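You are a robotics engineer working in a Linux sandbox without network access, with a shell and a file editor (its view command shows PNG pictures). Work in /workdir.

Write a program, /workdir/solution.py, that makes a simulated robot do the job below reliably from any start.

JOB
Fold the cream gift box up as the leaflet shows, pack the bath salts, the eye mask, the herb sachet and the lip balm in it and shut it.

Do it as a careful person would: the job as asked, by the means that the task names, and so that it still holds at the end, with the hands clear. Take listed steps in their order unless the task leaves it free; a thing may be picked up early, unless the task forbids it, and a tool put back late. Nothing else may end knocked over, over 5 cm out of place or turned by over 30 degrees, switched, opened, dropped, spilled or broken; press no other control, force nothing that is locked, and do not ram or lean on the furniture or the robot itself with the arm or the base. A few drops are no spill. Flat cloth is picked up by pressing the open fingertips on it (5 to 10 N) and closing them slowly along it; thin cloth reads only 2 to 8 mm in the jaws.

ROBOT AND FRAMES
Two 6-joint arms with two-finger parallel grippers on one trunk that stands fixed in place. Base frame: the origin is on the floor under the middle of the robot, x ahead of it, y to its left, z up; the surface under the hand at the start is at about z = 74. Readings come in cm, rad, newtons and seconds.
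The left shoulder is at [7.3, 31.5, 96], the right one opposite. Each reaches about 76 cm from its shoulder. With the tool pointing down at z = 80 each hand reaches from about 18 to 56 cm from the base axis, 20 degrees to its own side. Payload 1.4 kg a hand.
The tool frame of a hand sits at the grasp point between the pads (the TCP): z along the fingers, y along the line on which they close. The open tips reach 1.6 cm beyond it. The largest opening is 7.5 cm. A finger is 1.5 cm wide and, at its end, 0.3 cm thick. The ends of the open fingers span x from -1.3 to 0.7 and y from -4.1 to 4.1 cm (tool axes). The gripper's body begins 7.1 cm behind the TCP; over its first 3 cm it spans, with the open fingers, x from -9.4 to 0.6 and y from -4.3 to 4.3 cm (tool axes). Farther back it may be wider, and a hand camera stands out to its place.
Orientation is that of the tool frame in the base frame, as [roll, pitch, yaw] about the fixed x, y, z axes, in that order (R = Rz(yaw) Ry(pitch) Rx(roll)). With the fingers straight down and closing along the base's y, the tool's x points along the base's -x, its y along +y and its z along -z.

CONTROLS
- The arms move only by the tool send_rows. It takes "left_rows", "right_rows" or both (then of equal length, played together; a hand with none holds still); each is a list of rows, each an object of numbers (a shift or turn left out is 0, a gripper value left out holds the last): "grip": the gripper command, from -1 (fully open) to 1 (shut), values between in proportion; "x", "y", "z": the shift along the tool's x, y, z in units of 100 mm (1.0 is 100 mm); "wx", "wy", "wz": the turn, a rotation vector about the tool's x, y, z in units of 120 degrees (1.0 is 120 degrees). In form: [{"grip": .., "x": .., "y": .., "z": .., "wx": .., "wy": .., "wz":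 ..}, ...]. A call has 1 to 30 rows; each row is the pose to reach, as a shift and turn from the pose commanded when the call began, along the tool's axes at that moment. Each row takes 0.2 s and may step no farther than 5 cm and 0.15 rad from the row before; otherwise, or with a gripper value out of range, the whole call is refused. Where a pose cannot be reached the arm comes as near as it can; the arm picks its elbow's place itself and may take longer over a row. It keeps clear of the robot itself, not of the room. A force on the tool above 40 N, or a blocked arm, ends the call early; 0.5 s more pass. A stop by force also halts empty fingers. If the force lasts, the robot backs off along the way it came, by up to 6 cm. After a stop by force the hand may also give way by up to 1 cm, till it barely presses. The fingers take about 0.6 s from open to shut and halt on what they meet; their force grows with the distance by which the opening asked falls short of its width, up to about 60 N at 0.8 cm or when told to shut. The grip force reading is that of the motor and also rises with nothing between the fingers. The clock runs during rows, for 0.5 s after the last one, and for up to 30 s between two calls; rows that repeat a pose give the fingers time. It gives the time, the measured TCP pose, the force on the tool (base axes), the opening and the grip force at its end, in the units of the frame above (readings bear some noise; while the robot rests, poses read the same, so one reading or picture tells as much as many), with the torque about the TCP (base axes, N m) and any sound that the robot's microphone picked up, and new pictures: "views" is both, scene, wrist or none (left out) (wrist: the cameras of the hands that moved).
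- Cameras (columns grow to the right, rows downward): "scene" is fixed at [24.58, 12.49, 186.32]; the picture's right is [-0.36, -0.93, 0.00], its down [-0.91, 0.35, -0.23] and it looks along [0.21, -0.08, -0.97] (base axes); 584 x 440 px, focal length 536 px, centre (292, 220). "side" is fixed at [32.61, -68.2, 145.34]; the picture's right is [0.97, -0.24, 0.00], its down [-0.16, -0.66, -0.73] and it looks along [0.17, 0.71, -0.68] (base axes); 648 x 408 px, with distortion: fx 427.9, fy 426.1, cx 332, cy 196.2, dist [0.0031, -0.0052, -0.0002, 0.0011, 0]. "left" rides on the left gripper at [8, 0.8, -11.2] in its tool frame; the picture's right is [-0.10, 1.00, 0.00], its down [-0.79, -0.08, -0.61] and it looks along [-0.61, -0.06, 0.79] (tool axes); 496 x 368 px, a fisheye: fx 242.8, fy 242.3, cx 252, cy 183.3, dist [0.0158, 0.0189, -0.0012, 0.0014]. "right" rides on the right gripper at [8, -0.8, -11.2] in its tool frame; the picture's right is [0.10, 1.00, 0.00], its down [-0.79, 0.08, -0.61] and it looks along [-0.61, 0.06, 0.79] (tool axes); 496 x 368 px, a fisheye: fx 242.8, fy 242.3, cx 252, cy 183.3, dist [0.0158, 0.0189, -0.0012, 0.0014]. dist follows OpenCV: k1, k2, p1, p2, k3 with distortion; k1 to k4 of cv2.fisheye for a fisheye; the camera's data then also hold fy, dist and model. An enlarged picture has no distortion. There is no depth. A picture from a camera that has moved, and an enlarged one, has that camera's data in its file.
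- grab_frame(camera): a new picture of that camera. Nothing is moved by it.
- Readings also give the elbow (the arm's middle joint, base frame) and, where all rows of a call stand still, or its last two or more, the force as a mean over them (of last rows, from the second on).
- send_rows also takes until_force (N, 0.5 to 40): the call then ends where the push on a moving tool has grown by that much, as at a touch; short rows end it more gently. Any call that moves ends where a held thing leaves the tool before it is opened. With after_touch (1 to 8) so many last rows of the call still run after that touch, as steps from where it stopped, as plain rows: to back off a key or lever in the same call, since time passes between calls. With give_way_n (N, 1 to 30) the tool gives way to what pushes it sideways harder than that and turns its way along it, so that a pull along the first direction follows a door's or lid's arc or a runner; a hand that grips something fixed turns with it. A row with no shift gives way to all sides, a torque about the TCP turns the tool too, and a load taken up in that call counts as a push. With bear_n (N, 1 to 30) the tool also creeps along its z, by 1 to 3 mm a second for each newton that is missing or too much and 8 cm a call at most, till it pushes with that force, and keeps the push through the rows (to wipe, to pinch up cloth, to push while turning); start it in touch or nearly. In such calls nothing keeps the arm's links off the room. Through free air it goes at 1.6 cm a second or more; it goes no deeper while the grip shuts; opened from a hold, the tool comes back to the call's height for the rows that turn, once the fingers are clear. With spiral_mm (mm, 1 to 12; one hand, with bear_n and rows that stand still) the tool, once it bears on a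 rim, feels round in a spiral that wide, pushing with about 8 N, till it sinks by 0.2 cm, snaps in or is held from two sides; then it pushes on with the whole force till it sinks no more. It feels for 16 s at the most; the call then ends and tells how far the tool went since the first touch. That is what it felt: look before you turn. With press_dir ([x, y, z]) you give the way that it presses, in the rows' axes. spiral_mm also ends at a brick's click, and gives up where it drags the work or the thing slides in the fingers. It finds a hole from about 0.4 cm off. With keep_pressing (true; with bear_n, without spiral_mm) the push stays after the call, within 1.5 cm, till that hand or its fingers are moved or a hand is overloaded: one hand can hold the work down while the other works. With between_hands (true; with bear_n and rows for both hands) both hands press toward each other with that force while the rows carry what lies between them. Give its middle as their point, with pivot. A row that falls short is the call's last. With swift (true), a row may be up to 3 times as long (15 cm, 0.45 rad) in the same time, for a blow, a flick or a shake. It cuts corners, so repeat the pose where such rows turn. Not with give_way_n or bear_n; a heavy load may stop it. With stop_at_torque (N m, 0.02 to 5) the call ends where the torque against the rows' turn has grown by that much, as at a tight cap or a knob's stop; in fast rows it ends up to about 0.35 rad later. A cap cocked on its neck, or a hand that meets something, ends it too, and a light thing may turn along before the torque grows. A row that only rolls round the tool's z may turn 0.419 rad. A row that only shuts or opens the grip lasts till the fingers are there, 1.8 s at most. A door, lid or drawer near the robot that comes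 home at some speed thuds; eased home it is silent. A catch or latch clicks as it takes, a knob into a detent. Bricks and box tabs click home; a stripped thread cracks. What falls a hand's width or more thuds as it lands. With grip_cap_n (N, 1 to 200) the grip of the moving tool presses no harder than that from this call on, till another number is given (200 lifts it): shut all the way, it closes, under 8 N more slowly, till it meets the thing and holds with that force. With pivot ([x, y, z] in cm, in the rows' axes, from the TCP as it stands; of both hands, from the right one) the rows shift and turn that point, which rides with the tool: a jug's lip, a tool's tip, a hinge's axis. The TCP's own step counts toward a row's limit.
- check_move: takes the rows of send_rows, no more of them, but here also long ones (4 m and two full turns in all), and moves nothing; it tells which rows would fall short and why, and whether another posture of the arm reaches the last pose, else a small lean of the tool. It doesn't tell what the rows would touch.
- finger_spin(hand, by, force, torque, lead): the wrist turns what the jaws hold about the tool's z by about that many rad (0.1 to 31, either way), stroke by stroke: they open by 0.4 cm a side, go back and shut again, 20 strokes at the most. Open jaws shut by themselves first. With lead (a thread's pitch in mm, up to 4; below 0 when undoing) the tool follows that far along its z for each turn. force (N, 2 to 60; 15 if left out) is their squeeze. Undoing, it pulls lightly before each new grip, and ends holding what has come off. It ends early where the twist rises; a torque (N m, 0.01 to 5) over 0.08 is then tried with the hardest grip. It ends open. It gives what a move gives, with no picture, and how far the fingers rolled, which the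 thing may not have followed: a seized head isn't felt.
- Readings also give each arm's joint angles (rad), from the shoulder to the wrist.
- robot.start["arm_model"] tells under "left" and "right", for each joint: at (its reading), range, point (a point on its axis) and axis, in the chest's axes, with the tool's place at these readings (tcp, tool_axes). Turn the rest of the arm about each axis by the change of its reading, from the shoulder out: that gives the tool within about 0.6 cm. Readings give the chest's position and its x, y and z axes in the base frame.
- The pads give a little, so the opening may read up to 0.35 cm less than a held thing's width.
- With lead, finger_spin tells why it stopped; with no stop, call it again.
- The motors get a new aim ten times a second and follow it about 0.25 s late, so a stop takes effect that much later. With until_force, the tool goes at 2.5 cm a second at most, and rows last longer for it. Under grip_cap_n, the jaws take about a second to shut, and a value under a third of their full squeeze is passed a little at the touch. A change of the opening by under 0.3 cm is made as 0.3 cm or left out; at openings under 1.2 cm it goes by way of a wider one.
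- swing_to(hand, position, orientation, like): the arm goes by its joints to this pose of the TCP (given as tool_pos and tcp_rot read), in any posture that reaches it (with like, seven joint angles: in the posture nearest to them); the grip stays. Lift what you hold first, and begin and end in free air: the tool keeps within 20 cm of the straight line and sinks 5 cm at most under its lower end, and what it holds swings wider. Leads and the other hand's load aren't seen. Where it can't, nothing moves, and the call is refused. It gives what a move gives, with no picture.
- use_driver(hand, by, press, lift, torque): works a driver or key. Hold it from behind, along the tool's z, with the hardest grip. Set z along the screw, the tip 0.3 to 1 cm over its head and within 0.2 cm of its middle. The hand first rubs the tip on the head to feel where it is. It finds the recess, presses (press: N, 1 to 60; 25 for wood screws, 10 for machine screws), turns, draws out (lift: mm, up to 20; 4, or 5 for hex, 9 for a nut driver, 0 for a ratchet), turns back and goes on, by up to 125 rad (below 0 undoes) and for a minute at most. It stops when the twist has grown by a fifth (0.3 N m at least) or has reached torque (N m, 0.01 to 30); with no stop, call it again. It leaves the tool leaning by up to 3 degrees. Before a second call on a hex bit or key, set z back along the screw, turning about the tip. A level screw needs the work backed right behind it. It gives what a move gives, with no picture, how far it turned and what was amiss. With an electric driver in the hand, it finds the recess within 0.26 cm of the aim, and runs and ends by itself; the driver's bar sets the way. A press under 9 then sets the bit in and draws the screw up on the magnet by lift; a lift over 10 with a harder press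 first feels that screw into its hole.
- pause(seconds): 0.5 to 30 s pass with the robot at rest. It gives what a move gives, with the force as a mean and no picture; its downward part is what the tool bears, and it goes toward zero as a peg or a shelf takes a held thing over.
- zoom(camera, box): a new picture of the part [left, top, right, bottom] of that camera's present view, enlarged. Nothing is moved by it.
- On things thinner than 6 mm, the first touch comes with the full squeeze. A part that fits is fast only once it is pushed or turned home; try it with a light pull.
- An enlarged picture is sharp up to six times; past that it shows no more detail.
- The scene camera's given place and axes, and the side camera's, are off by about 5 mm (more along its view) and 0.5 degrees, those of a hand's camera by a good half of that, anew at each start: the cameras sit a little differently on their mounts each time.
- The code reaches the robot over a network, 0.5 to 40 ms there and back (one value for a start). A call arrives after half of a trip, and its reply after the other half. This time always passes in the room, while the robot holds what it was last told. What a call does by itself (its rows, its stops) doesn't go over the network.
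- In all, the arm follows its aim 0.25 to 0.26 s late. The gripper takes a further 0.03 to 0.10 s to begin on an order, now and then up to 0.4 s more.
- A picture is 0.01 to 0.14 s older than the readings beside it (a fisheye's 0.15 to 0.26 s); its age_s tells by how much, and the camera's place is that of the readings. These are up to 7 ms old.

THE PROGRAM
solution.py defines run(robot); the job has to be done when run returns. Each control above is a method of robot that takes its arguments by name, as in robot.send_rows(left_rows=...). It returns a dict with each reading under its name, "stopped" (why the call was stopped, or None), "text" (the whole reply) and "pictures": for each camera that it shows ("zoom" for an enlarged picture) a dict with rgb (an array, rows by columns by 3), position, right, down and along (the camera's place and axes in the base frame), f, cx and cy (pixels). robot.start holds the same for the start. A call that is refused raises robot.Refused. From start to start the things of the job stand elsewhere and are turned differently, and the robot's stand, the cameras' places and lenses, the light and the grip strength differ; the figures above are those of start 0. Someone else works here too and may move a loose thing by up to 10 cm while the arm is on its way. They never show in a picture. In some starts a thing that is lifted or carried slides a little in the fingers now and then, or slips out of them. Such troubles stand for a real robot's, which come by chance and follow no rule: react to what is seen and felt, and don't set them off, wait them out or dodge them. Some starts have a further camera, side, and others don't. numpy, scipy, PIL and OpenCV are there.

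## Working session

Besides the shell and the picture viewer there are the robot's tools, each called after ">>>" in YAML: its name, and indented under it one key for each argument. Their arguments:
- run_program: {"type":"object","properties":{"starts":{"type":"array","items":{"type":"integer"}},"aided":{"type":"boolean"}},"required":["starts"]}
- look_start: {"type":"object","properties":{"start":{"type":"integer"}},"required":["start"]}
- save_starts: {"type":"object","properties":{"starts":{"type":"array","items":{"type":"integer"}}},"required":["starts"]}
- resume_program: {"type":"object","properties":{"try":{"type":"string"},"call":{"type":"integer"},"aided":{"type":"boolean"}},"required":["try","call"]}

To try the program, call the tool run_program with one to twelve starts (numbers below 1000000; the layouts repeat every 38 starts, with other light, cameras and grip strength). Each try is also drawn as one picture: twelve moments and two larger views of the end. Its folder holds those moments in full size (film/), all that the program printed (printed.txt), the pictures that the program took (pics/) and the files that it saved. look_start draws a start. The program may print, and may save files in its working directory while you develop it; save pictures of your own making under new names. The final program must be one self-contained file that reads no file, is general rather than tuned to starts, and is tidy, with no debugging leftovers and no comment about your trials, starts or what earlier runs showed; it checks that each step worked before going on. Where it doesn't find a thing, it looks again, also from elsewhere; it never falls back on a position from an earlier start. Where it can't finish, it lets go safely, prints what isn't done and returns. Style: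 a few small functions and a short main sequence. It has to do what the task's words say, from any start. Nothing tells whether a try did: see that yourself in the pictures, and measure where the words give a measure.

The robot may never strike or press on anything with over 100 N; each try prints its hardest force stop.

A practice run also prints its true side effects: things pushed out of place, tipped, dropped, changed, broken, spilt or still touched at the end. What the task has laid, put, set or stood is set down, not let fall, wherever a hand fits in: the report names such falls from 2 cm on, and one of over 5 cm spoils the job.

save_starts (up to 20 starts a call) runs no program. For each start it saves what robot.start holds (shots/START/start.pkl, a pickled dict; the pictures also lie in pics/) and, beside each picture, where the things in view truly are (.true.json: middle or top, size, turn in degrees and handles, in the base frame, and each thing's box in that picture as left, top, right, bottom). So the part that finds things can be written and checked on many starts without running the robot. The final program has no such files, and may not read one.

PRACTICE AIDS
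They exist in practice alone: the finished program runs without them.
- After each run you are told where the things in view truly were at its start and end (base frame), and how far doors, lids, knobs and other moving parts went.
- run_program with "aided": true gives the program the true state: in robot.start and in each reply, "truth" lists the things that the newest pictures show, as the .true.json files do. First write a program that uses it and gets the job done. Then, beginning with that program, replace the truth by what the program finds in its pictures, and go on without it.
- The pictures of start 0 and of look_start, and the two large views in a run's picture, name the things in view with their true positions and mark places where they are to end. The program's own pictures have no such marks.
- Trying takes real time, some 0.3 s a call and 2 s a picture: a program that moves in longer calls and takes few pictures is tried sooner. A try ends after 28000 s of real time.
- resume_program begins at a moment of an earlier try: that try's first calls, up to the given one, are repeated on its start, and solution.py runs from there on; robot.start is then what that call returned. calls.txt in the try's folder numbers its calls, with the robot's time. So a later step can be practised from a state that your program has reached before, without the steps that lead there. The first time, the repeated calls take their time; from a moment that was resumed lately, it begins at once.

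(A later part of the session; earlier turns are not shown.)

```bash
cd /workdir && cat src/kin.py src/model.py src/cam.py src/est.py
```

```text
import re
from collections import namedtuple
from contextlib import contextmanager, suppress
from functools import lru_cache, partial
from itertools import islice, permutations, product

import numpy as np
import cv2
from scipy.spatial.distance import cdist
from scipy.spatial.transform import Rotation

# ---------------------------------------------------------------- geometry
# Lengths are in cm. A hand's pose is a 4 x 4 matrix: the tool's axes, placed at the fingertips.

UP = np.array([0.0, 0.0, 1.0])


def unit(v):
    v = np.asarray(v, float)
    return v / (np.linalg.norm(v) + 1e-12)


def cross(a, b):
    return np.array([a[1] * b[2] - a[2] * b[1], a[2] * b[0] - a[0] * b[2], a[0] * b[1] - a[1] * b[0]])


def rotation(vector):
    return cv2.Rodrigues(np.asarray(vector, float))[0]


def rotvec(R):
    return Rotation.from_matrix(R).as_rotvec()


def turn(axis, degrees):
    return rotation(unit(axis) * np.radians(degrees))


def heading(degrees):
    return np.array([np.cos(np.radians(degrees)), np.sin(np.radians(degrees)), 0.0])


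def rigid(R, t):
    T = np.eye(4)
    T[:3, :3], T[:3, 3] = R, t
    return T


def placed(place):
    """The pose of something that stands at x, y, z and is turned about the upright."""
    return rigid(rotation(place[3] * UP), place[:3])


def nudge(six):
    return rigid(rotation(six[3:]), six[:3])


def inverse(T):
    return rigid(T[:3, :3].T, -T[:3, :3].T @ T[:3, 3])


def carry(T, points):
    return np.asarray(points, float) @ T[:3, :3].T + T[:3, 3]


def shifted(T, by):
    return rigid(T[:3, :3], T[:3, 3] + by)


def between(A, B, part):
    R = A[:3, :3] @ rotation(part * rotvec(A[:3, :3].T @ B[:3, :3]))
    return rigid(R, A[:3, 3] + part * (B[:3, 3] - A[:3, 3]))


def apart(A, B):
    """Distance (cm) and angle (rad) between two poses."""
    return np.linalg.norm(B[:3, 3] - A[:3, 3]), np.linalg.norm(rotvec(A[:3, :3].T @ B[:3, :3]))


def frame(z, x):
    """Tool axes with the fingers along z and the hand camera towards x."""
    z = unit(z)
    x = unit(np.asarray(x, float) - z * np.dot(x, z))
    return np.column_stack([x, cross(z, x), z])


def lean(towards, tilt, camera):
    """Tool axes pointing down with the camera on one heading, then leant over towards another (degrees)."""
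    return turn(cross(UP, heading(towards)), tilt) @ frame(-UP, heading(camera))


# ---------------------------------------------------------------- the arms

SIDE = {"left": 1.0, "right": -1.0}
TIP = 1.6
ARM_BASE = np.array([6.0, -30.0, 96.0])
JOINT_LOW = np.array([-2.583, -1.536, 0.35, -1.536, 0.035, -2.059])
JOINT_HIGH = np.array([3.019, 2.059, 3.054, 1.536, 3.107, 2.059])


def forward(hand, q):
    """The hand's pose at these joint angles, and a point and the axis of each joint. The left arm is a mirror image."""
    mirror = np.array([1.0, -SIDE[hand], 1.0])
    out, n = heading(np.degrees(q[0])), heading(np.degrees(q[0]) + 90)

    def along(pitch):
        return np.sin(pitch) * out + np.cos(pitch) * UP

    shoulder = ARM_BASE + 2.0 * out
    elbow = shoulder + 26.4 * along(q[1])
    fore = elbow + 24.5 * along(q[1] + q[2]) - 6.0 * along(q[1] + q[2] + np.pi / 2)
    u = along(q[1] + q[2] + q[3])
    wrist = fore + 7.4 * u
    z, x0 = np.cos(q[4]) * n + np.sin(q[4]) * u, cross(n, u)
    x = np.cos(q[5]) * x0 + np.sin(q[5]) * cross(z, x0)
    pose = rigid(frame(z * mirror, x * mirror), (wrist + (16.63 + TIP) * z + 4.4 * x) * mirror)
    points = np.array([ARM_BASE, shoulder, elbow, fore, wrist, wrist]) * mirror
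    return pose, points, np.array([UP, n, n, n, x0, z]) * mirror * mirror[1]


def joints_for(hand, pose):
    """Joint angles for a pose; where it is too far away, the elbow's angle falls below its range."""
    mirror = np.array([1.0, -SIDE[hand], 1.0])
    x, z = pose[:3, 0] * mirror, pose[:3, 2] * mirror
    wrist = pose[:3, 3] * mirror - (16.63 + TIP) * z - 4.4 * x - ARM_BASE
    q1 = np.arctan2(wrist[1], wrist[0])
    out, n = heading(np.degrees(q1)), heading(np.degrees(q1) + 90)
    pitch = np.arctan2(z @ out, z[2])
    u = np.sin(pitch) * out + np.cos(pitch) * UP
    r, h = (wrist - 7.4 * u) @ out - 2.0, wrist[2] - 7.4 * u[2]
    a, b = 26.4, np.hypot(24.5, 6.0)
    c = (r * r + h * h - a * a - b * b) / (2 * a * b)
    bend = np.arccos(np.clip(c, -1, 1))
    q2 = np.arctan2(r, h) - np.arctan2(b * np.sin(bend), a + b * np.cos(bend))
    q3 = bend + np.arctan2(6.0, 24.5) - max(0.0, c - 1)
    q4 = (pitch - q2 - q3 + np.pi) % (2 * np.pi) - np.pi
    x0 = cross(n, u)
    return np.array([q1, q2, q3, q4, np.arccos(np.clip(z @ n, -1, 1)), np.arctan2(cross(x0, x) @ z, x0 @ x)])


def joint_margin(hand, pose):
    """How far (rad) a pose lies inside the joints' ranges; negative where it can't be reached."""
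    q = joints_for(hand, pose)
    return float(np.minimum(q - JOINT_LOW, JOINT_HIGH - q).min())


def jacobian(hand, q):
    """Shift (cm) and turn of the fingertips for a radian of each joint."""
    pose, points, axes = forward(hand, q)
    return np.vstack([np.cross(axes, pose[:3, 3] - points).T, axes.T])


def wrench(force, arm=(0, 0, 0)):
    """A force that acts this far from the middle of the fingertips, and its moment."""
    return np.concatenate([force, cross(arm, force)])


# ---------------------------------------------------------------- the box
# Box frame (cm): origin under the middle of the floor, x to its right side, y to the lid, z up.

TABLE = 74.0
CARD = 0.3


def mirrored(half):
    return half + [(-x, y) for x, y in reversed(half)]


def box_panels():
    """name: (parent, a point of the crease, the way out from the crease, outline in the flat blank)"""
    panels = {
        "floor": (None, (0, 0), (0, 0), mirrored([(8.65, -7.91), (8.65, 7.91)])),
        "front": ("floor", (0, -7.91), (0, -1), mirrored([(8.62, -7.91), (8.77, -8.4), (8.77, -12.81)])),
        "top": ("front", (0, -12.81), (0, -1), mirrored([(8.33, -12.81), (8.33, -13.5)])),
        "inner": ("top", (0, -13.5), (0, -1), mirrored([(8.32, -13.5), (8.03, -18.08), (6.5, -18.08), (6.2, -18.38),
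                                                       (3.22, -18.38), (2.95, -18.08)])),
        "back": ("floor", (0, 7.91), (0, 1), mirrored([(8.6, 7.91), (8.6, 12.81)])),
        "lid": ("back", (0, 12.81), (0, 1), mirrored([(8.22, 12.81), (8.22, 27.6)])),
        "flap": ("lid", (0, 27.6), (0, 1), mirrored([(7.68, 27.6), (6.5, 31.62)])),
    }
    for s, tag in ((1, "+"), (-1, "-")):
        for name, parent, at, out, outline in (
            ("side", "floor", (8.65, 0), (1, 0), [(8.65, -7.57), (13.5, -7.57), (13.5, 7.57), (8.65, 7.57)]),
            ("front ear", "side" + tag, (0, -7.57), (0, -1),
             [(8.95, -7.57), (8.95, -13.45), (12.28, -13.45), (13.3, -11.43), (13.3, -7.57)]),
            ("back ear", "side" + tag, (0, 7.57), (0, 1),
             [(8.95, 7.57), (13.28, 7.57), (13.28, 11.2), (12.26, 13.17), (8.95, 13.17)]),
            ("wing", "lid", (8.2, 0), (1, 0), [(8.2, 13.44), (8.95, 13.6), (9.75, 14.12), (10.6, 15.05), (11.4, 16.25),
                                               (12.22, 17.88), (12.22, 25.25), (8.2, 26.86)]),
        ):
            panels[name + tag] = (parent, (s * at[0], at[1]), (s * out[0], out[1]), [(s * x, y) for x, y in outline])
    return panels


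PANELS = box_panels()
SLOTS = [[(s * 2.9, -7.45), (s * 6.55, -7.45), (s * 6.55, -6.96), (s * 2.9, -6.96)] for s in (1, -1)]


Gift = namedtuple("Gift", "size hue")
GIFTS = {"bath salts": Gift((6.6, 4.4, 2.0), 149), "eye mask": Gift((7.0, 4.2, 1.8), 192),
         "herb sachet": Gift((6.4, 4.4, 1.8), 256), "lip balm": Gift((6.2, 3.0, 2.0), 336)}


def folded(angles):
    """For each panel, the map from the flat blank to the box frame at these crease angles (degrees)."""
    maps = {"floor": np.eye(4)}
    for name, (parent, at, out, _) in PANELS.items():
        if parent:
            R = rotation(np.radians(angles.get(name, 0.0)) * np.array([out[1], -out[0], 0]))
            pivot = np.array([*at, CARD / 2])
            maps[name] = maps[parent] @ rigid(R, pivot - R @ pivot)
    return maps


# ---------------------------------------------------------------- cameras

def camera_pose(pic):
    return rigid(np.column_stack([pic["right"], pic["down"], pic["along"]]), pic["position"])


def pixels(pic, c):
    """Pixel indices (column, row) of points given in the camera's own axes."""
    z = np.maximum(c[..., 2], 1e-6)
    if pic.get("model") == "fisheye":
        r = np.hypot(c[..., 0], c[..., 1]) + 1e-9
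        a = np.minimum(np.arctan2(r, c[..., 2]), 1.5)
        k = pic["dist"]
        scale = a * (1 + a ** 2 * (k[0] + a ** 2 * (k[1] + a ** 2 * (k[2] + a ** 2 * k[3])))) / r
        x, y = c[..., 0] * scale, c[..., 1] * scale
    else:
        x, y = c[..., 0] / z, c[..., 1] / z
    return np.stack([x * pic["f"] + pic["cx"] - 0.5, y * pic.get("fy", pic["f"]) + pic["cy"] - 0.5], -1)


def sample(image, uv, border=cv2.BORDER_REPLICATE):
    uv = np.asarray(uv, np.float32)
    flat = uv.reshape(-1, uv.shape[-2], 2) if uv.ndim > 2 else uv[None]
    out = cv2.remap(image, flat, None, cv2.INTER_LINEAR, borderMode=border)
    return out.reshape(uv.shape[:-1] + image.shape[2:])


# ---------------------------------------------------------------- what is known, and how well

CREASES = [name for name in PANELS if name != "floor"]
MOUNT = [0.3] * 3 + [0.007] * 3
SPREAD = {"left": [0.03] * 6, "right": [0.03] * 6, "left camera": MOUNT, "right camera": MOUNT,
          "scene camera": [0.6, 0.6, 1.2] + [0.01] * 3, "sway": [0.08] * 3 + [0.004] * 3,
          "box": [2.0, 2.0, 0.05, 0.1], "creases": [0.2] * len(CREASES)}


class Belief:
    """Kalman estimate of the joints' offsets, the cameras' mounts, the box's place and its creases' angles."""

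    def __init__(self):
        ends = np.cumsum([len(s) for s in SPREAD.values()])
        self.index = {name: np.arange(end - len(s), end) for (name, s), end in zip(SPREAD.items(), ends)}
        self.index.update({name: self.index["creases"][[k]] for k, name in enumerate(CREASES)})
        self.x = np.zeros(ends[-1])
        self.P = np.diag(np.concatenate(list(SPREAD.values())) ** 2)

    def __getitem__(self, name):
        return self.x[self.index[name]]

    def assume(self, name, value, spread):
        i = self.index[name]
        self.x[i], self.P[i, :], self.P[:, i] = value, 0, 0
        self.P[i, i] = np.square(spread)

    def doubt(self, name, spread):
        self.P[self.index[name], self.index[name]] += np.square(spread)

    def slopes(self, predict, names):
        """The prediction, and how it changes with each of the unknowns named."""
        base = predict()
        J = np.zeros((*base.shape, len(self.x)))
        for i in np.concatenate([self.index[name] for name in names]):
            self.x[i] += 1e-4
            J[..., i] = (predict() - base) / 1e-4
            self.x[i] -= 1e-4
        return base, J

    def fuse(self, before, J, miss, noise, slack=0.0):
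        """One step of a robust update of the estimate `before`. Returns the covariance that goes with it."""
        miss = miss + J @ (self.x - before)
        step, prior = self.x - before, np.linalg.inv(self.P)
        for wide in (4.0, 2.0, 1.0, 1.0):
            weight = 1 / noise ** 2 / (1 + ((miss - J @ step) / (wide * np.maximum(slack, noise))) ** 2)
            P = np.linalg.inv(prior + J.T @ (J * weight[:, None]))
            step = P @ J.T @ (weight * miss)
        self.x = before + step
        return P

    def learn(self, predict, names, seen, noise):
        base, J = self.slopes(predict, names)
        spread = np.sqrt(((J @ self.P) * J).sum(1))
        self.P = self.fuse(self.x.copy(), J, seen - base, np.full(len(J), noise), spread)

    @property
    def box(self):
        return placed(self["box"])

    @property
    def angles(self):
        return dict(zip(CREASES, self["creases"]))


CREAM = (0.335, 0.015)


class View:
    """A picture together with the way its camera's true pose follows from the belief."""

    def __init__(self, belief, pic, arm, blockers, tint):
        self.belief, self.pic, self.arm, self.blockers = belief, pic, arm, blockers
        self.name = arm.hand if arm else "scene"
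        self.q = arm.q if arm else None
        self.mount = inverse(arm.read_pose) @ camera_pose(pic) if arm else camera_pose(pic)
        self.unknowns = [self.name + " camera"] + ([self.name, "sway"] if arm else [])
        rgb = cv2.GaussianBlur(pic["rgb"].astype(np.float32), (0, 0), 0.7)
        self.light = rgb.mean(2)
        self.chroma = (np.log(rgb + 6) @ [[1, -0.5], [0, 1], [-1, -0.5]] - tint).astype(np.float32)
        self.slope = np.dstack(np.gradient(np.log(self.light + 20))[::-1])
        self.table = self.coloured((0, 0), (0.07, 0.05))
        self.card = self.coloured(CREAM, (0.1, 0.07)) - self.table

    def coloured(self, chroma, tolerance):
        """For each pixel, from 0 to 1, whether it has this warmth and greenness, counted from the table's."""
        off = np.linalg.norm((self.chroma - chroma) / tolerance, axis=2)
        return (np.clip(4 - 3.5 * off, 0, 1) * (self.light > 40)).astype(np.float32)

    def on_hand(self):
        return self.mount @ nudge(self.belief[self.name + " camera"])

    def camera(self):
        if not self.arm:
            return self.on_hand()
        return self.arm.true_pose(self.q) @ nudge(self.belief["sway"]) @ self.on_hand()

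    def pixels(self, points):
        return pixels(self.pic, carry(inverse(self.camera()), points))

    def at(self, image, points):
        """An image's values where these points fall; 0 outside the picture."""
        return sample(image, self.pixels(points), cv2.BORDER_CONSTANT)

    def scale(self, points):
        """Pixels to the cm."""
        return self.pic["f"] / np.linalg.norm(points - self.camera()[:3, 3], axis=-1)

    def shows(self, points):
        """Which points lie in the picture, with no arm in front of them."""
        camera, size = self.camera(), np.array(self.light.shape[::-1])
        rays, balls = carry(inverse(camera), points), carry(inverse(camera), self.blockers[:, :3])
        far, uv = np.linalg.norm(rays, axis=1)[:, None], pixels(self.pic, rays)
        along = np.clip(rays / far @ balls.T, 0, far)
        past = np.sqrt(np.maximum((balls ** 2).sum(1) - 2 * along * (rays / far @ balls.T) + along ** 2, 0))
        hidden = (past < 1.15 * self.blockers[:, 3] + 0.2) & (np.linalg.norm(balls, axis=1) > self.blockers[:, 3] + 3)
        return ~hidden.any(1) & np.all((uv > 6) & (uv < size - 6), 1) & (rays[:, 2] > 0.4 * far[:, 0])


def outline_samples():
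    """Points along the panels' edges in the flat blank: panel number, place and outward direction."""
    found = []
    for k, (_, _, _, outline) in enumerate(PANELS.values()):
        corners = np.array(outline, float)
        sign = np.sign(cv2.contourArea(corners.astype(np.float32), True))
        for a, b in zip(corners, np.roll(corners, -1, 0)):
            along = unit(b - a)
            for s in np.arange(0.3, np.linalg.norm(b - a) - 0.2, 0.5):
                found.append([k, *(a + s * along), CARD / 2, sign * along[1], -sign * along[0], 0])
    found = np.array(found)
    return found[:, 0].astype(int), found[:, 1:4], found[:, 4:]


EDGE_PANEL, EDGE_POINT, EDGE_OUT = outline_samples()


def panel_poses(belief):
    return belief.box @ np.array(list(folded(belief.angles).values()))


def place_points(poses, points):
    return np.einsum("nij,nj->ni", poses[:, :3, :3], points) + poses[:, :3, 3]


def first_hits(poses, eye, points):
    """For rays from the eye through the points, where each first meets a panel (1 is at the point)."""
    local = (np.vstack([eye, points]) - poses[:, None, :3, 3]) @ poses[:, :3, :3]
    start, ray = local[:, :1], local[:, 1:] - local[:, :1]
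    t = (np.reshape([0.02, CARD - 0.02], (2, 1, 1)) - start[..., 2]) / (ray[..., 2] + 1e-9)
    cell = np.clip((start[..., :2] + t[..., None] * ray[..., :2] + 35) * 10, 0, 699).astype(int)
    hit = PANEL_MASKS[np.arange(len(poses))[:, None], cell[..., 1], cell[..., 0]] & (t > 0)
    return np.where(hit, t, np.inf).min((0, 1))


PANEL_MASKS = np.array([cv2.fillPoly(np.zeros((700, 700), np.uint8), [((np.array(o) + 35) * 160 - 8).astype(np.int32)], 1, shift=4)
                        for _, _, _, o in PANELS.values()])


def outlines(view):
    """The edge points that show against the table: panel, place in the blank, and outward direction in the picture."""
    poses, eye = panel_poses(view.belief), view.camera()[:3, 3]
    T = poses[EDGE_PANEL]
    middle = place_points(T, EDGE_POINT)
    local_eye = np.einsum("nji,nj->ni", T[:, :3, :3], eye - middle)
    far_face = -np.sign(local_eye[:, 2]) * np.sign((local_eye * EDGE_OUT).sum(1))
    points = EDGE_POINT + far_face[:, None] * UP * CARD / 2
    along = np.cross(UP, EDGE_OUT)
    across = np.cross(along, local_eye)
    across *= (np.sign((across * EDGE_OUT).sum(1)) / np.linalg.norm(across, axis=1))[:, None]
    uv = view.pixels(place_points(T, points))
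    tangent = view.pixels(place_points(T, points + 0.05 * along)) - uv
    normal = tangent[:, ::-1] * [1, -1] / (np.linalg.norm(tangent, axis=1)[:, None] + 1e-9)
    normal *= np.sign((normal * (view.pixels(place_points(T, points + 0.05 * across)) - uv)).sum(1))[:, None]
    clear = np.all([np.isinf(first_hits(poses, eye, place_points(T, points + gap * across))) for gap in (0.2, 0.7)], 0)
    keep = clear & view.shows(middle)
    return EDGE_PANEL[keep], points[keep], normal[keep]


def nearest_edges(view, uv, normal, reach):
    """How far out along each normal the card ends in the picture, and whether it does."""
    s = np.arange(-reach.max() - 3, reach.max() + 3.01, 0.5)
    line = uv[:, None] + normal[:, None] * s[None, :, None]
    warmth, light = sample(view.chroma, line)[..., 0], sample(view.light, line)
    drop = (warmth[:, :-4] - warmth[:, 4:]) * (np.minimum(light[:, :-4], light[:, 4:]) > 55)
    k = (drop * (np.abs(s[2:-2]) <= reach[:, None]))[:, 1:-1].argmax(1) + 1
    a, b, c = (drop[np.arange(len(k)), k + d] for d in (-1, 0, 1))
    return s[2:-2][k] + 0.25 * np.clip((a - c) / (a - 2 * b + c - 1e-9), -1, 1), b > 0.1


def fit_box(view):
    """Brings the belief in line with the box's outline in a picture. Returns the share of it that was found."""
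    belief = view.belief
    belief.assume("sway", 0, SPREAD["sway"])
    before, P, share = belief.x.copy(), belief.P, 0.0
    for most in (25, 14, 8, 4, 3):
        panel, points, normal = outlines(view)
        if len(panel) < 10:
            return 0.0
        uv, J = belief.slopes(lambda: view.pixels(place_points(panel_poses(belief)[panel], points)),
                              view.unknowns + ["box", "creases"])
        J = np.einsum("ni,nij->nj", normal, J)
        reach = np.clip(2.5 * np.sqrt(((J @ belief.P) * J).sum(1)), 3, most)
        miss, found = nearest_edges(view, uv, normal, reach)
        P = belief.fuse(before, J[found], miss[found], np.ones(found.sum()), reach[found] / 4)
        share = np.mean(found & (np.abs(miss) < 1.5))
    belief.P = P
    return share


def fit_fingertips(view):
    """Learns where the hand camera sits from the dark fingertips against the card."""
    half = view.arm.width / 2 + 0.17
    tips = np.array([[0.6, y, 0.03] for y in ((-half, half) if half > 2 else (0.0,))])

    def predict():
        return pixels(view.pic, carry(inverse(view.on_hand()), tips)).ravel()

    seen = []
    for u, v in predict().reshape(-1, 2):
        grid = np.stack(np.meshgrid(u + np.arange(-18, 18, 0.25), v + np.arange(-18, 30, 0.25)), -1)
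        patch = sample(view.light, grid)
        dark = patch < np.mean(np.percentile(patch, [5, 70]))
        count, labels = cv2.connectedComponents(dark.astype(np.uint8))
        rows, columns = np.nonzero(labels == np.argmax(np.bincount(labels[-1], dark[-1], count)))
        if np.percentile(patch, 70) < 2 * np.percentile(patch, 5) or not 8 < rows.min() < 150:
            return False
        top = rows < rows.min() + 8
        seen += [grid[rows[top], columns[top], 0].mean(), grid[rows.min(), 0, 1]]
    view.belief.learn(predict, [view.name + " camera"], np.array(seen), 0.5)
    return True
```

```bash
cd /workdir && cat src/arm.py src/body.py src/plan.py
```

```text
# ---------------------------------------------------------------- moving the soft arms

STIFFNESS = np.array([80.0, 80.0, 80.0, 20.0, 10.0, 10.0]) * 100      # N cm for a radian
FLEX = 0.08                                                           # unread give, as a share of the read one
DRAG_UP = np.array([5.0, 13.0, 12.0, 10.0, 9.0, 7.0]) / 1000          # how far a moving joint trails its aim
DRAG_DOWN = np.array([5.0, 20.0, 12.0, 12.0, 9.0, 7.0]) / 1000
OPEN = 7.5


class Trouble(Exception):
    pass


def in_short_steps(last, steps):
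    """The same aims and openings, with more in between where a row would be too long."""
    short = []
    for aim, width in steps:
        far, angle = apart(last, aim)
        n = int(max(far / 4.6, angle / 0.145)) + 1
        short, last = short + [(between(last, aim, k / n), width) for k in range(1, n + 1)], aim
    return short


class Arm:
    """Moves a hand through true poses, allowing for its joints' offsets, friction and softness."""

    def __init__(self, robot, hand, belief):
        self.robot, self.hand, self.belief, self.partner, self.clicks = robot, hand, belief, None, 0
        self.read(robot.start)
        self.rest(self.read_pose)

    def read(self, reply):
        R = Rotation.from_euler("xyz", reply[self.hand + "_tcp_rot"]).as_matrix()
        self.read_pose = rigid(R, reply[self.hand + "_tool_pos"] + TIP * R[:, 2])
        self.width, self.force = reply[self.hand + "_width"], np.array(reply[self.hand + "_force"])
        self.clicks += reply.get("heard", "").count("click")

    def rest(self, aim):
        """Starts afresh from where the hand is."""
        self.aim, self.lead, self.push = aim, np.zeros(6), np.zeros(6)
        self.wanted = self.q

    def relax(self):
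        """After a call that ended early the robot's aim isn't known; this sets it to where the hand is."""
        self.rest(self.read_pose)
        R = self.aim[:3, :3]
        with suppress(self.robot.Refused):
            self.read(self.robot.swing_to(hand=self.hand, position=(self.aim[:3, 3] - TIP * R[:, 2]).tolist(),
                                          orientation=Rotation.from_matrix(R).as_euler("xyz").tolist()))

    def resume(self, reply):
        """A stop of the other arm has taken this one's push off, too."""
        self.read(reply)
        aim, self.aim = self.aim, self.read_pose
        if np.any(self.push):
            self.play([(between(self.aim, aim, part), None) for part in (0.4, 0.7, 1.0)])
        else:
            self.rest(self.aim)

    @property
    def q(self):
        q = joints_for(self.hand, self.read_pose)
        return q - FLEX * (joints_for(self.hand, self.aim) - q - self.lead)

    def true_pose(self, q):
        return forward(self.hand, q + self.belief[self.hand])[0]

    @property
    def pose(self):
        return self.true_pose(self.q)

    @property
    def goal(self):
        return self.true_pose(self.wanted)

    @property
    def lack(self):
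        return self.goal[:3, 3] - self.pose[:3, 3]

    def joints(self, pose):
        return joints_for(self.hand, pose) - self.belief[self.hand]

    def line(self, *poses, pace=2.5):
        """Joint readings along straight lines through the poses, pace cm a row."""
        path, start = [], self.goal
        for pose in poses:
            far, angle = apart(start, pose)
            n = int(max(far / pace, angle / min(0.11, 0.07 * pace))) + 1
            path += [self.joints(between(start, pose, k / n)) for k in range(1, n + 1)]
            start = pose
        return path

    def script(self, path, push=(0, 0, 0), width=None, hold=0):
        """Aims and openings that play a path while the push on the fingertips (N) goes over to the one given."""
        if np.any((path < JOINT_LOW - 0.03) | (path > JOINT_HIGH + 0.03)):
            raise Trouble(f"the {self.hand} arm can't reach that far")
        aims, pushes = [], np.linspace(self.push, np.pad(push, (0, 6 - len(push))), len(path) + 1)[1:]
        for q, force in zip(path, pushes):
            self.lead = np.clip(self.lead + 6 * (q - self.wanted), np.minimum(self.lead, -DRAG_DOWN),
                                np.maximum(self.lead, DRAG_UP))
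            self.wanted, self.push = q, force
            q = q + self.lead + force @ jacobian(self.hand, q) * (1 + FLEX) / STIFFNESS
            aims.append(forward(self.hand, np.clip(q, JOINT_LOW + 0.01, JOINT_HIGH - 0.01))[0])
        widths = [None] * len(aims) if width is None else np.linspace(*np.resize(width, 2), len(aims) + 1)[1:]
        steps = list(zip(aims, widths))
        return steps + steps[-1:] * hold

    def row(self, aim, width):
        to_tcp = rigid(np.eye(3), -TIP * UP)
        step = inverse(self.aim @ to_tcp) @ aim @ to_tcp
        numbers = [*step[:3, 3] / 10, *np.degrees(rotvec(step[:3, :3])) / 120]
        row = dict(zip(("x", "y", "z", "wx", "wy", "wz"), map(float, numbers)))
        return row if width is None else {**row, "grip": float(1 - 2 * width / OPEN)}

    def play(self, steps, **options):
        """Sends such a script. Where card that slides between the jaws has ended a call, the rest is sent anew."""
        slips = 0
        while steps:
            steps = in_short_steps(self.aim, steps)
            part, steps = steps[:30], steps[30:]
            reply = self.robot.send_rows(**{self.hand + "_rows": [self.row(*step) for step in part]}, **options)
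            self.read(reply)
            why = reply["stopped"] or next((why for key, why in reply.items() if "out of reach" in key), None)
            if reply["stopped"]:
                self.partner.resume(reply)
            if not why:
                self.aim = part[-1][0]
            elif "left the tool" in why and slips < 5:
                done = re.search(r"row (\d+)", why)
                self.aim, steps, slips = self.read_pose, part[int(done[1]) - 1 if done else 0:] + steps, slips + 1
            else:
                missed = np.linalg.norm(self.goal[:3, 3] - self.true_pose(joints_for(self.hand, self.read_pose))[:3, 3])
                self.relax()
                if missed > 1.5:
                    raise Trouble(f"a move was stopped: {why}")
                return

    def follow(self, path, push=(0, 0, 0), width=None, hold=0, **options):
        self.play(self.script(path, push, width, hold), **options)

    def move(self, *poses, pace=2.5, **options):
        self.follow(self.line(*poses, pace=pace), **options)

    def shift(self, by, **options):
        self.move(shifted(self.goal, by), **options)

    def settle(self, within=0.1):
        """In free air: takes up what the hand still lacks of its goal."""
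        for _ in range(3):
            if np.linalg.norm(self.lack) < within:
                break
            goal, self.wanted = self.wanted, self.q
            self.lead = np.clip(joints_for(self.hand, self.aim) - self.wanted, -2 * DRAG_DOWN, 2 * DRAG_UP)
            self.follow([goal])

    def grip(self, width, **options):
        self.follow([self.wanted], push=self.push, width=width, **options)

    def press(self, force):
        """Pushes with that force (N) from where the fingertips are."""
        self.wanted, force = self.q, np.pad(force, (0, 6 - len(force)))
        self.lead = np.clip(6 * (force @ jacobian(self.hand, self.wanted)) / STIFFNESS, -DRAG_DOWN, DRAG_UP) * 0.5
        self.follow([self.wanted] * (2 + int(np.linalg.norm(force) / 3)), push=force)


# ---------------------------------------------------------------- keeping clear; bulk is told as balls: x, y, z, radius

def beads(a, b, count):
    return np.linspace(a, b, count).tolist()


FINGER = np.array(beads([0.2, 0.3, -1.6, 0.4], [-1.6, 0.3, -1.6, 0.4], 3)
                  + beads([0.0, 0.5, -3.0, 0.6], [-2.8, 0.5, -3.0, 0.6], 3)
                  + beads([-0.3, 0.9, -4.8, 0.9], [-4.2, 0.9, -4.8, 0.9], 4)
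                  + beads([-0.6, 1.2, -7.0, 1.3], [-8.2, 1.2, -7.2, 1.3], 5))
PALM = np.array([[x, y, -9.8, 1.9] for x in (-1.2, -4.4, -7.6) for y in (-2.7, 0, 2.7)]
                + beads([-4.4, 0, -13.0, 3.5], [-4.4, 0, -16.0, 3.5], 2)
                + beads([0.5, 0, -13.0, 1.2], [5.5, 0, -13.2, 1.2], 3) + [[8.6, 0, -13.6, 2.2]])
UNFIT = 12.0
LINKS = 10          # how many of an arm's balls lie behind its wrist
TRUNK_FRONT, TRUNK_TOP = 15.8, 86.0
PANEL_GAPS = np.array([cv2.distanceTransform(1 - mask, cv2.DIST_L2, 5) / 10 for mask in PANEL_MASKS])


def hand_balls(pose, width):
    finger = FINGER + [0, width / 2, 0, 0]
    balls = np.vstack([finger, finger * [1, -1, 1, 1], PALM])
    return np.column_stack([carry(pose, balls[:, :3]), balls[:, 3]])


def arm_balls(hand, q, width):
    """The fingers first, then the rest of the hand, then the links up to the shoulder."""
    pose, (_, shoulder, elbow, fore, wrist, _), axes = forward(hand, q)
    links = [[*wrist, 4.0], [*(wrist + 5.0 * SIDE[hand] * axes[4]), 4.6], *beads([*fore, 4.8], [*(elbow + 3 * UP), 6.4], 6),
             *beads([*elbow, 5.0], [*shoulder, 5.0], 5)[1:]]
    return np.vstack([hand_balls(pose, width), links])


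def gap_between(a, b):
    return (cdist(a[:, :3], b[:, :3]) - a[:, 3:] - b[:, 3]).min(initial=np.inf)


def gaps_to_ledge(balls, facing, front, top):
    """For the table or the trunk, whose front faces along x (1) or against it (-1)."""
    return np.hypot(np.maximum(facing * (balls[:, 0] - front), 0), np.maximum(balls[:, 2] - top, 0)) - balls[:, 3]


def gaps_to_panels(balls, poses):
    local = (balls[:, :3] - poses[:, None, :3, 3]) @ poses[:, :3, :3]
    cell = np.clip((local[..., :2] + 35) * 10, 0, 699).astype(int)
    beside = PANEL_GAPS[np.arange(len(poses))[:, None] % len(PANELS), cell[..., 1], cell[..., 0]] + np.maximum(local[..., 1] - 35, 0)
    return np.hypot(beside, np.maximum(np.abs(local[..., 2] - CARD / 2) - CARD / 2, 0)) - balls[:, 3]


def penalty(gap, least, enough):
    """Nothing with room enough, 1 at the least gap, and soon more than UNFIT below that."""
    short = max(0.0, (enough - gap) / (enough - least))
    return short ** 2 + 100 * max(0.0, short - 1)


def cheapest(options, cost):
    """Of (cost so far, option) pairs, the one that is cheapest with its further cost(option, budget); and that sum."""
    best, lowest = None, np.inf
    for so_far, option in sorted(options, key=lambda pair: pair[0]):
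        if so_far >= lowest:
            break
        total = so_far + cost(option, lowest - so_far)
        if total < lowest:
            best, lowest = option, total
    return best, lowest


# ---------------------------------------------------------------- choosing postures and ways

Step = namedtuple("Step", "pose width angles axes load squeeze base", defaults=(np.eye(3), 0.0, 0.0, "floor"))
Step.__doc__ = """A hand's pose in the box frame, its opening, the creases' angles by then, the pushed panel's axes (along
its crease, out from it, into it), the force that it should take, one to keep up towards the crease, and the panel
that lies on the table."""

PIN_FORCE = 24.0
ELBOW_RESERVE = np.array([0, 0, 0.18, 0, 0, 0])
FLOOR = list(product((-5.5, -3, 0, 3, 5.5), (-5, -2.5, 0, 2.5, 5)))
ON_FLOOR = [(0.0, spot) for spot in FLOOR]
LEGS = {(6, 0): 0.0, (2, 0): 0.1, (0, 0): 0.2, (12, 0): 0.2, (0, 8): 0.2}    # a way's ends: cm up, cm back along the tool, and the cost
DETOURS = np.array([[0, -1, 0.3, 0.5, 0, 0], [0, 1, -1.6, 0.6, 0, 0], [0, 0, 0, 0, 0, 3]])    # joints' turns: up, outward, round


class Work:
    """The robot and what it knows of its workplace."""

    def __init__(self, robot):
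        self.robot, self.belief = robot, Belief()
        self.arms = [Arm(robot, hand, self.belief) for hand in SIDE]
        self.arms[0].partner, self.arms[1].partner = self.arms[::-1]
        self.gifts, self.packed = {}, {}
        self.things, self.edge, self.holder, self.caution, self.latched = np.zeros((0, 4)), 0.0, None, 0.0, False

    def panels(self, angles, base="floor"):
        maps = folded({**self.belief.angles, **angles})
        return self.belief.box @ inverse(maps[base]) @ np.array(list(maps.values()))

    def turned(self, vector):
        return self.belief.box[:3, :3] @ vector

    def view(self, arm):
        """A picture from a hand's camera; the joints' offsets differ a little from posture to posture."""
        self.belief.doubt(arm.hand, 0.004)
        return View(self.belief, self.robot.grab_frame(camera=arm.hand)["pictures"][arm.hand], arm, self.blockers())

    def blockers(self):
        return np.vstack([arm_balls(arm.hand, arm.q + self.belief[arm.hand], arm.width) for arm in self.arms])

    def aim(self, arm):
        """Corrects where a hand is taken to be, by a picture from where it stands."""
        return fit_box(self.view(arm))

    def on_table(self, point):
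        """How far behind the table's edge a point of the box frame lies."""
        return carry(self.belief.box, point)[0] - self.edge


def bulk(arm):
    """The room that an arm takes up; the robot also keeps the other one clear of where it is aimed."""
    return np.vstack([arm_balls(arm.hand, q, arm.width) for q in (arm.wanted + arm.belief[arm.hand], joints_for(arm.hand, arm.aim))])


def crowding(work, balls, room, panels, touching, others, budget=np.inf):
    """What speaks against an arm's place, for what is near it."""
    gap = min(gaps_to_ledge(room, 1, TRUNK_FRONT, TRUNK_TOP).min() - 0.5, gap_between(balls[:-LINKS], balls[-1:]),
              *(gap_between(room, other) for other in others))
    cost = penalty(gap - work.caution, 1.0, 3.5) + penalty(gap_between(balls, work.things), 0.7, 2.5)
    if cost > budget:
        return np.inf
    gaps, table = gaps_to_panels(balls, panels), gaps_to_ledge(balls, -1, work.edge, TABLE)
    fingers = np.arange(len(balls)) < 2 * len(FINGER)
    gaps[np.resize([name in touching for name in PANELS], len(gaps))] += 0.7 + 0.7 * fingers
    return cost + penalty(min(gaps.min(), (table + fingers).min()), 0.3, 1.3)


def awkward(work, hand, q, width, panels, touching=(), others=(), push=None, budget=np.inf):
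    """What speaks against a posture (infinite if it can't be taken or is over budget), and the room that it takes up."""
    read = q - work.belief[hand]
    aim = read if push is None else read + push @ jacobian(hand, q)[:3] * (1 + FLEX) / STIFFNESS
    margin = np.min([read - JOINT_LOW - ELBOW_RESERVE, JOINT_HIGH - read, aim - JOINT_LOW, JOINT_HIGH - aim + 0.03]
                    / np.array([1, 1, 1.7, 1, 1, 0.8]))
    cost = penalty(margin, 0.04, 0.25)
    if margin < 0.01 or cost > budget:
        return np.inf, None
    balls = arm_balls(hand, q, width)
    room = np.vstack([balls, arm_balls(hand, aim, width)])
    return cost + crowding(work, balls, room, panels, touching, others, budget - cost), room


def stroke_cost(work, arm, steps, touching, others=()):
    """The same for a whole stroke, judged by some of its steps."""
    total, room, postures = 0.0, [], []
    for step in steps:
        postures.append(joints_for(arm.hand, work.belief.box @ step.pose))
        if np.any((postures[-1] < JOINT_LOW) | (postures[-1] > JOINT_HIGH)):
            return np.inf, None
    for step, q in zip(steps, postures):
        push = work.turned(step.axes @ [0, -step.squeeze, step.load]) if step.load else None
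        cost, balls = awkward(work, arm.hand, q, step.width, work.panels(step.angles, step.base), touching, others, push)
        if cost > UNFIT:
            return np.inf, None
        total, room = max(total, cost) + 0.2 * min(total, cost), room + [balls]
    return total, room


def choose_pin(spots, work, arm, steps, others):
    """Where and how a hand best presses the card down, out of the way of a stroke. spots: (cost, (x, y))"""
    panels, side = np.vstack([work.panels(step.angles, step.base) for step in steps]), SIDE[arm.hand]
    options = [(cost + (tilt / 50) ** 2 + abs(camera) / 900, (spot, side * way, tilt, side * way + camera))
               for cost, spot in spots if work.on_table([*spot, 0]) > 2
               for way, tilt, camera in product(range(60, 181, 24), (12, 22, 31, 40), (0, -45, 45, -90, 90, 180))]
    if arm is work.holder:
        here = carry(inverse(work.belief.box), arm.goal[:3, 3])[:2]
        options += [(cost - 1.0, "stay") for cost, spot in spots if np.linalg.norm(here - spot) < 1.5]

    def pose(option):
        return arm.goal if option == "stay" else rigid(lean(*option[1:]), carry(work.belief.box, [*option[0], CARD]))

    best, cost = cheapest(options, lambda option, budget: awkward(work, arm.hand, joints_for(arm.hand, pose(option)), 0, panels,
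                                                                  (), others, -PIN_FORCE * UP, min(budget, UNFIT))[0])
    return None if best in (None, "stay") else inverse(work.belief.box) @ pose(best), cost


def share_out(work, options, keys, touching, choose_help):
    """The cost, the arm that works, its option and the helping hand's pose. keys(option) gives telling steps of the work."""
    best = (np.inf, None, None, None)
    for arm in work.arms:
        left = list(options)
        for _ in range(3):
            option, cost = cheapest(left, lambda option, _: stroke_cost(work, arm, keys(option), touching)[0])
            if cost >= best[0]:
                break
            if not choose_help:
                best = (cost, arm, option, None)
                break
            steps, left = keys(option), [pair for pair in left if pair[1] != option]
            pin, more = choose_help(work, arm.partner, steps, stroke_cost(work, arm, steps, touching)[1])
            best = min(best, (cost + more, arm, option, pin), key=lambda plan: plan[0])
            if more < 1.5:
                break
    return best


def way(arm, pose, leave, arrive, *detour):
    """Joint readings that lead to a pose: straight out, across with a detour, straight in."""
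    def off(end, up, back):
        return shifted(end, up * UP - back * end[:3, 2])

    first, bulge = arm.line(off(arm.goal, *leave), pace=2.0), detour @ DETOURS
    last = [arm.joints(off(pose, *row)) for row in np.linspace(arrive, (0, 0), sum(arrive) // 2 + 1)]
    turns = np.abs(last[0] - first[-1]) + 2 * np.abs(bulge)
    part = np.linspace(0, 1, int((turns / [0.075, 0.075, 0.1, 0.1, 0.12, 0.13]).max()) + 2)[1:-1, None]
    return first + list(first[-1] + part * (last[0] - first[-1]) + np.sin(np.pi * part) * bulge) + last


def travel(work, arm, pose, width=None, may_ask=True):
    """Takes a hand through free air to a pose; the other arm may be asked to make way."""
    panels, others = work.panels({}), [bulk(arm.partner)]
    widths = (arm.width, arm.width if width is None else width)
    ends = np.array([arm.goal[:3, 3], pose[:3, 3]])

    def cost_at(q, opening):
        at_end = np.linalg.norm(ends - arm.true_pose(q)[:3, 3], axis=1).min() < 2.5
        balls = arm_balls(arm.hand, q + work.belief[arm.hand], opening)
        return crowding(work, balls, balls, panels, PANELS if at_end else (), others)

    def cost(option, budget):
        path, highest = way(arm, pose, *option), 0.0
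        slack = np.minimum(path - JOINT_LOW - ELBOW_RESERVE, JOINT_HIGH - path)
        if np.any(slack.min(0) < np.minimum(spare, 0.06) - 0.01):
            return np.inf
        for k in sorted(range(len(path)), key=lambda k: k % 4):
            highest = max(highest, cost_at(path[k], np.interp(k, (0, len(path)), widths)) - anyway)
            if highest >= min(budget, UNFIT):
                return np.inf
        return highest

    postures = (arm.wanted, arm.joints(pose))
    anyway, spare = max(map(cost_at, postures, widths)), np.minimum(postures - JOINT_LOW - ELBOW_RESERVE, JOINT_HIGH - postures).min(0)
    options = product(LEGS, LEGS, (0, 0.15, 0.3, 0.5), (0, 0.25, -0.25), (0, 0.3, -0.3))
    best, _ = cheapest([(LEGS[option[0]] + LEGS[option[1]] + 1.5 * np.abs(option[2:]).sum(), option) for option in options], cost)
    if best:
        arm.follow(way(arm, pose, *best), width=widths if abs(widths[1] - widths[0]) > 0.3 else None)
    elif may_ask and not work.holder:
        park(work, arm.partner, False)
        travel(work, arm, pose, width, False)
    else:
        raise Trouble(f"the {arm.hand} arm finds no clear way")


def park(work, arm, may_ask=True):
    pose = rigid(lean(0, 0, SIDE[arm.hand] * 140), [25, SIDE[arm.hand] * 43, 94])
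    if apart(arm.goal, pose)[0] > 3:
        travel(work, arm, pose, None, may_ask)


def let_go(work):
    """Takes the hand that presses the card down off it."""
    arm, work.holder = work.holder, None
    if arm:
        arm.follow([arm.wanted] * 4)
        arm.shift(1.5 * UP)


def stand_back(work, arm):
    let_go(work)
    park(work, arm)


def pin_down(work, arm, pin):
    """Presses the card down with shut fingers; with no pin given, the hand stays on the present one."""
    if pin is None:
        return
    let_go(work)
    park(work, arm.partner)
    pose = work.belief.box @ pin
    travel(work, arm, shifted(pose, 1.2 * UP), 0)
    arm.move(pose, pace=0.5)
    arm.press(-0.7 * PIN_FORCE * UP)
    arm.follow([arm.wanted] * 3, push=arm.push * np.clip(PIN_FORCE / max(arm.force[2], 1), 1.0, 1.6))
    work.holder = arm


def brace(work, force):
    """The pressing hand also pushes that way (box frame), against what is to come."""
    arm = work.holder
    arm.follow([arm.wanted] * 2, push=work.turned(force) + arm.push[2] * UP)


def sweep(work, arm, steps, offset=0.0, most=15.0):
    """Pushes a panel through the steps, adding force for as long as the fingertips lag. Tells whether they stayed on it."""
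    extra, width = np.zeros(3), arm.width
    for step in steps:
        axes = work.turned(step.axes)
        for _ in range(2):
            force = extra + axes @ [0, -step.squeeze, step.load]
            arm.move(shifted(work.belief.box @ step.pose, offset), push=force / max(1.0, np.linalg.norm(force) / most),
                     pace=np.interp(step.squeeze, (3, 6, 10), (0.6, 0.3, 0.15)),
                     width=None if abs(step.width - width) < 0.3 else (width, step.width))
            width, (_, out, into) = step.width, arm.lack @ axes
            work.note(arm, step, force @ axes)
            if step.squeeze > 3.5 and out > 1.3:
                return False
            lag = axes @ [0, 0 if step.squeeze else out, max(into, 0)]
            extra = 0.75 * extra + 2.5 * lag / max(1.0, np.linalg.norm(lag) / 1.2)
            if np.linalg.norm(lag) < 0.9:
                break
    return True


def withdraw(work):
    """Both hands let go, draw back and go to their parking places."""
    work.holder = None
    for arm in work.arms:
        with suppress(Trouble):
            arm.follow([arm.q] * 3, width=2.5 if 0.1 < arm.width < 2.2 else None)
            if arm.goal[2, 3] < TABLE + 12:
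                arm.move(arm.goal @ rigid(np.eye(3), -3 * UP), pace=1.0)
    for arm in work.arms + work.arms[:1]:
        with suppress(Trouble):
            park(work, arm, False)


def persist(work, job):
    """Does a job; after a mishap the hands withdraw, and it is taken up again with a fresh look and more room."""
    for work.caution in (0.0, 0.5, 1.0):
        try:
            return job(work)
        except Trouble as trouble:
            print("Taking it up again:", trouble)
            withdraw(work)
            work.look()
    job(work)
```

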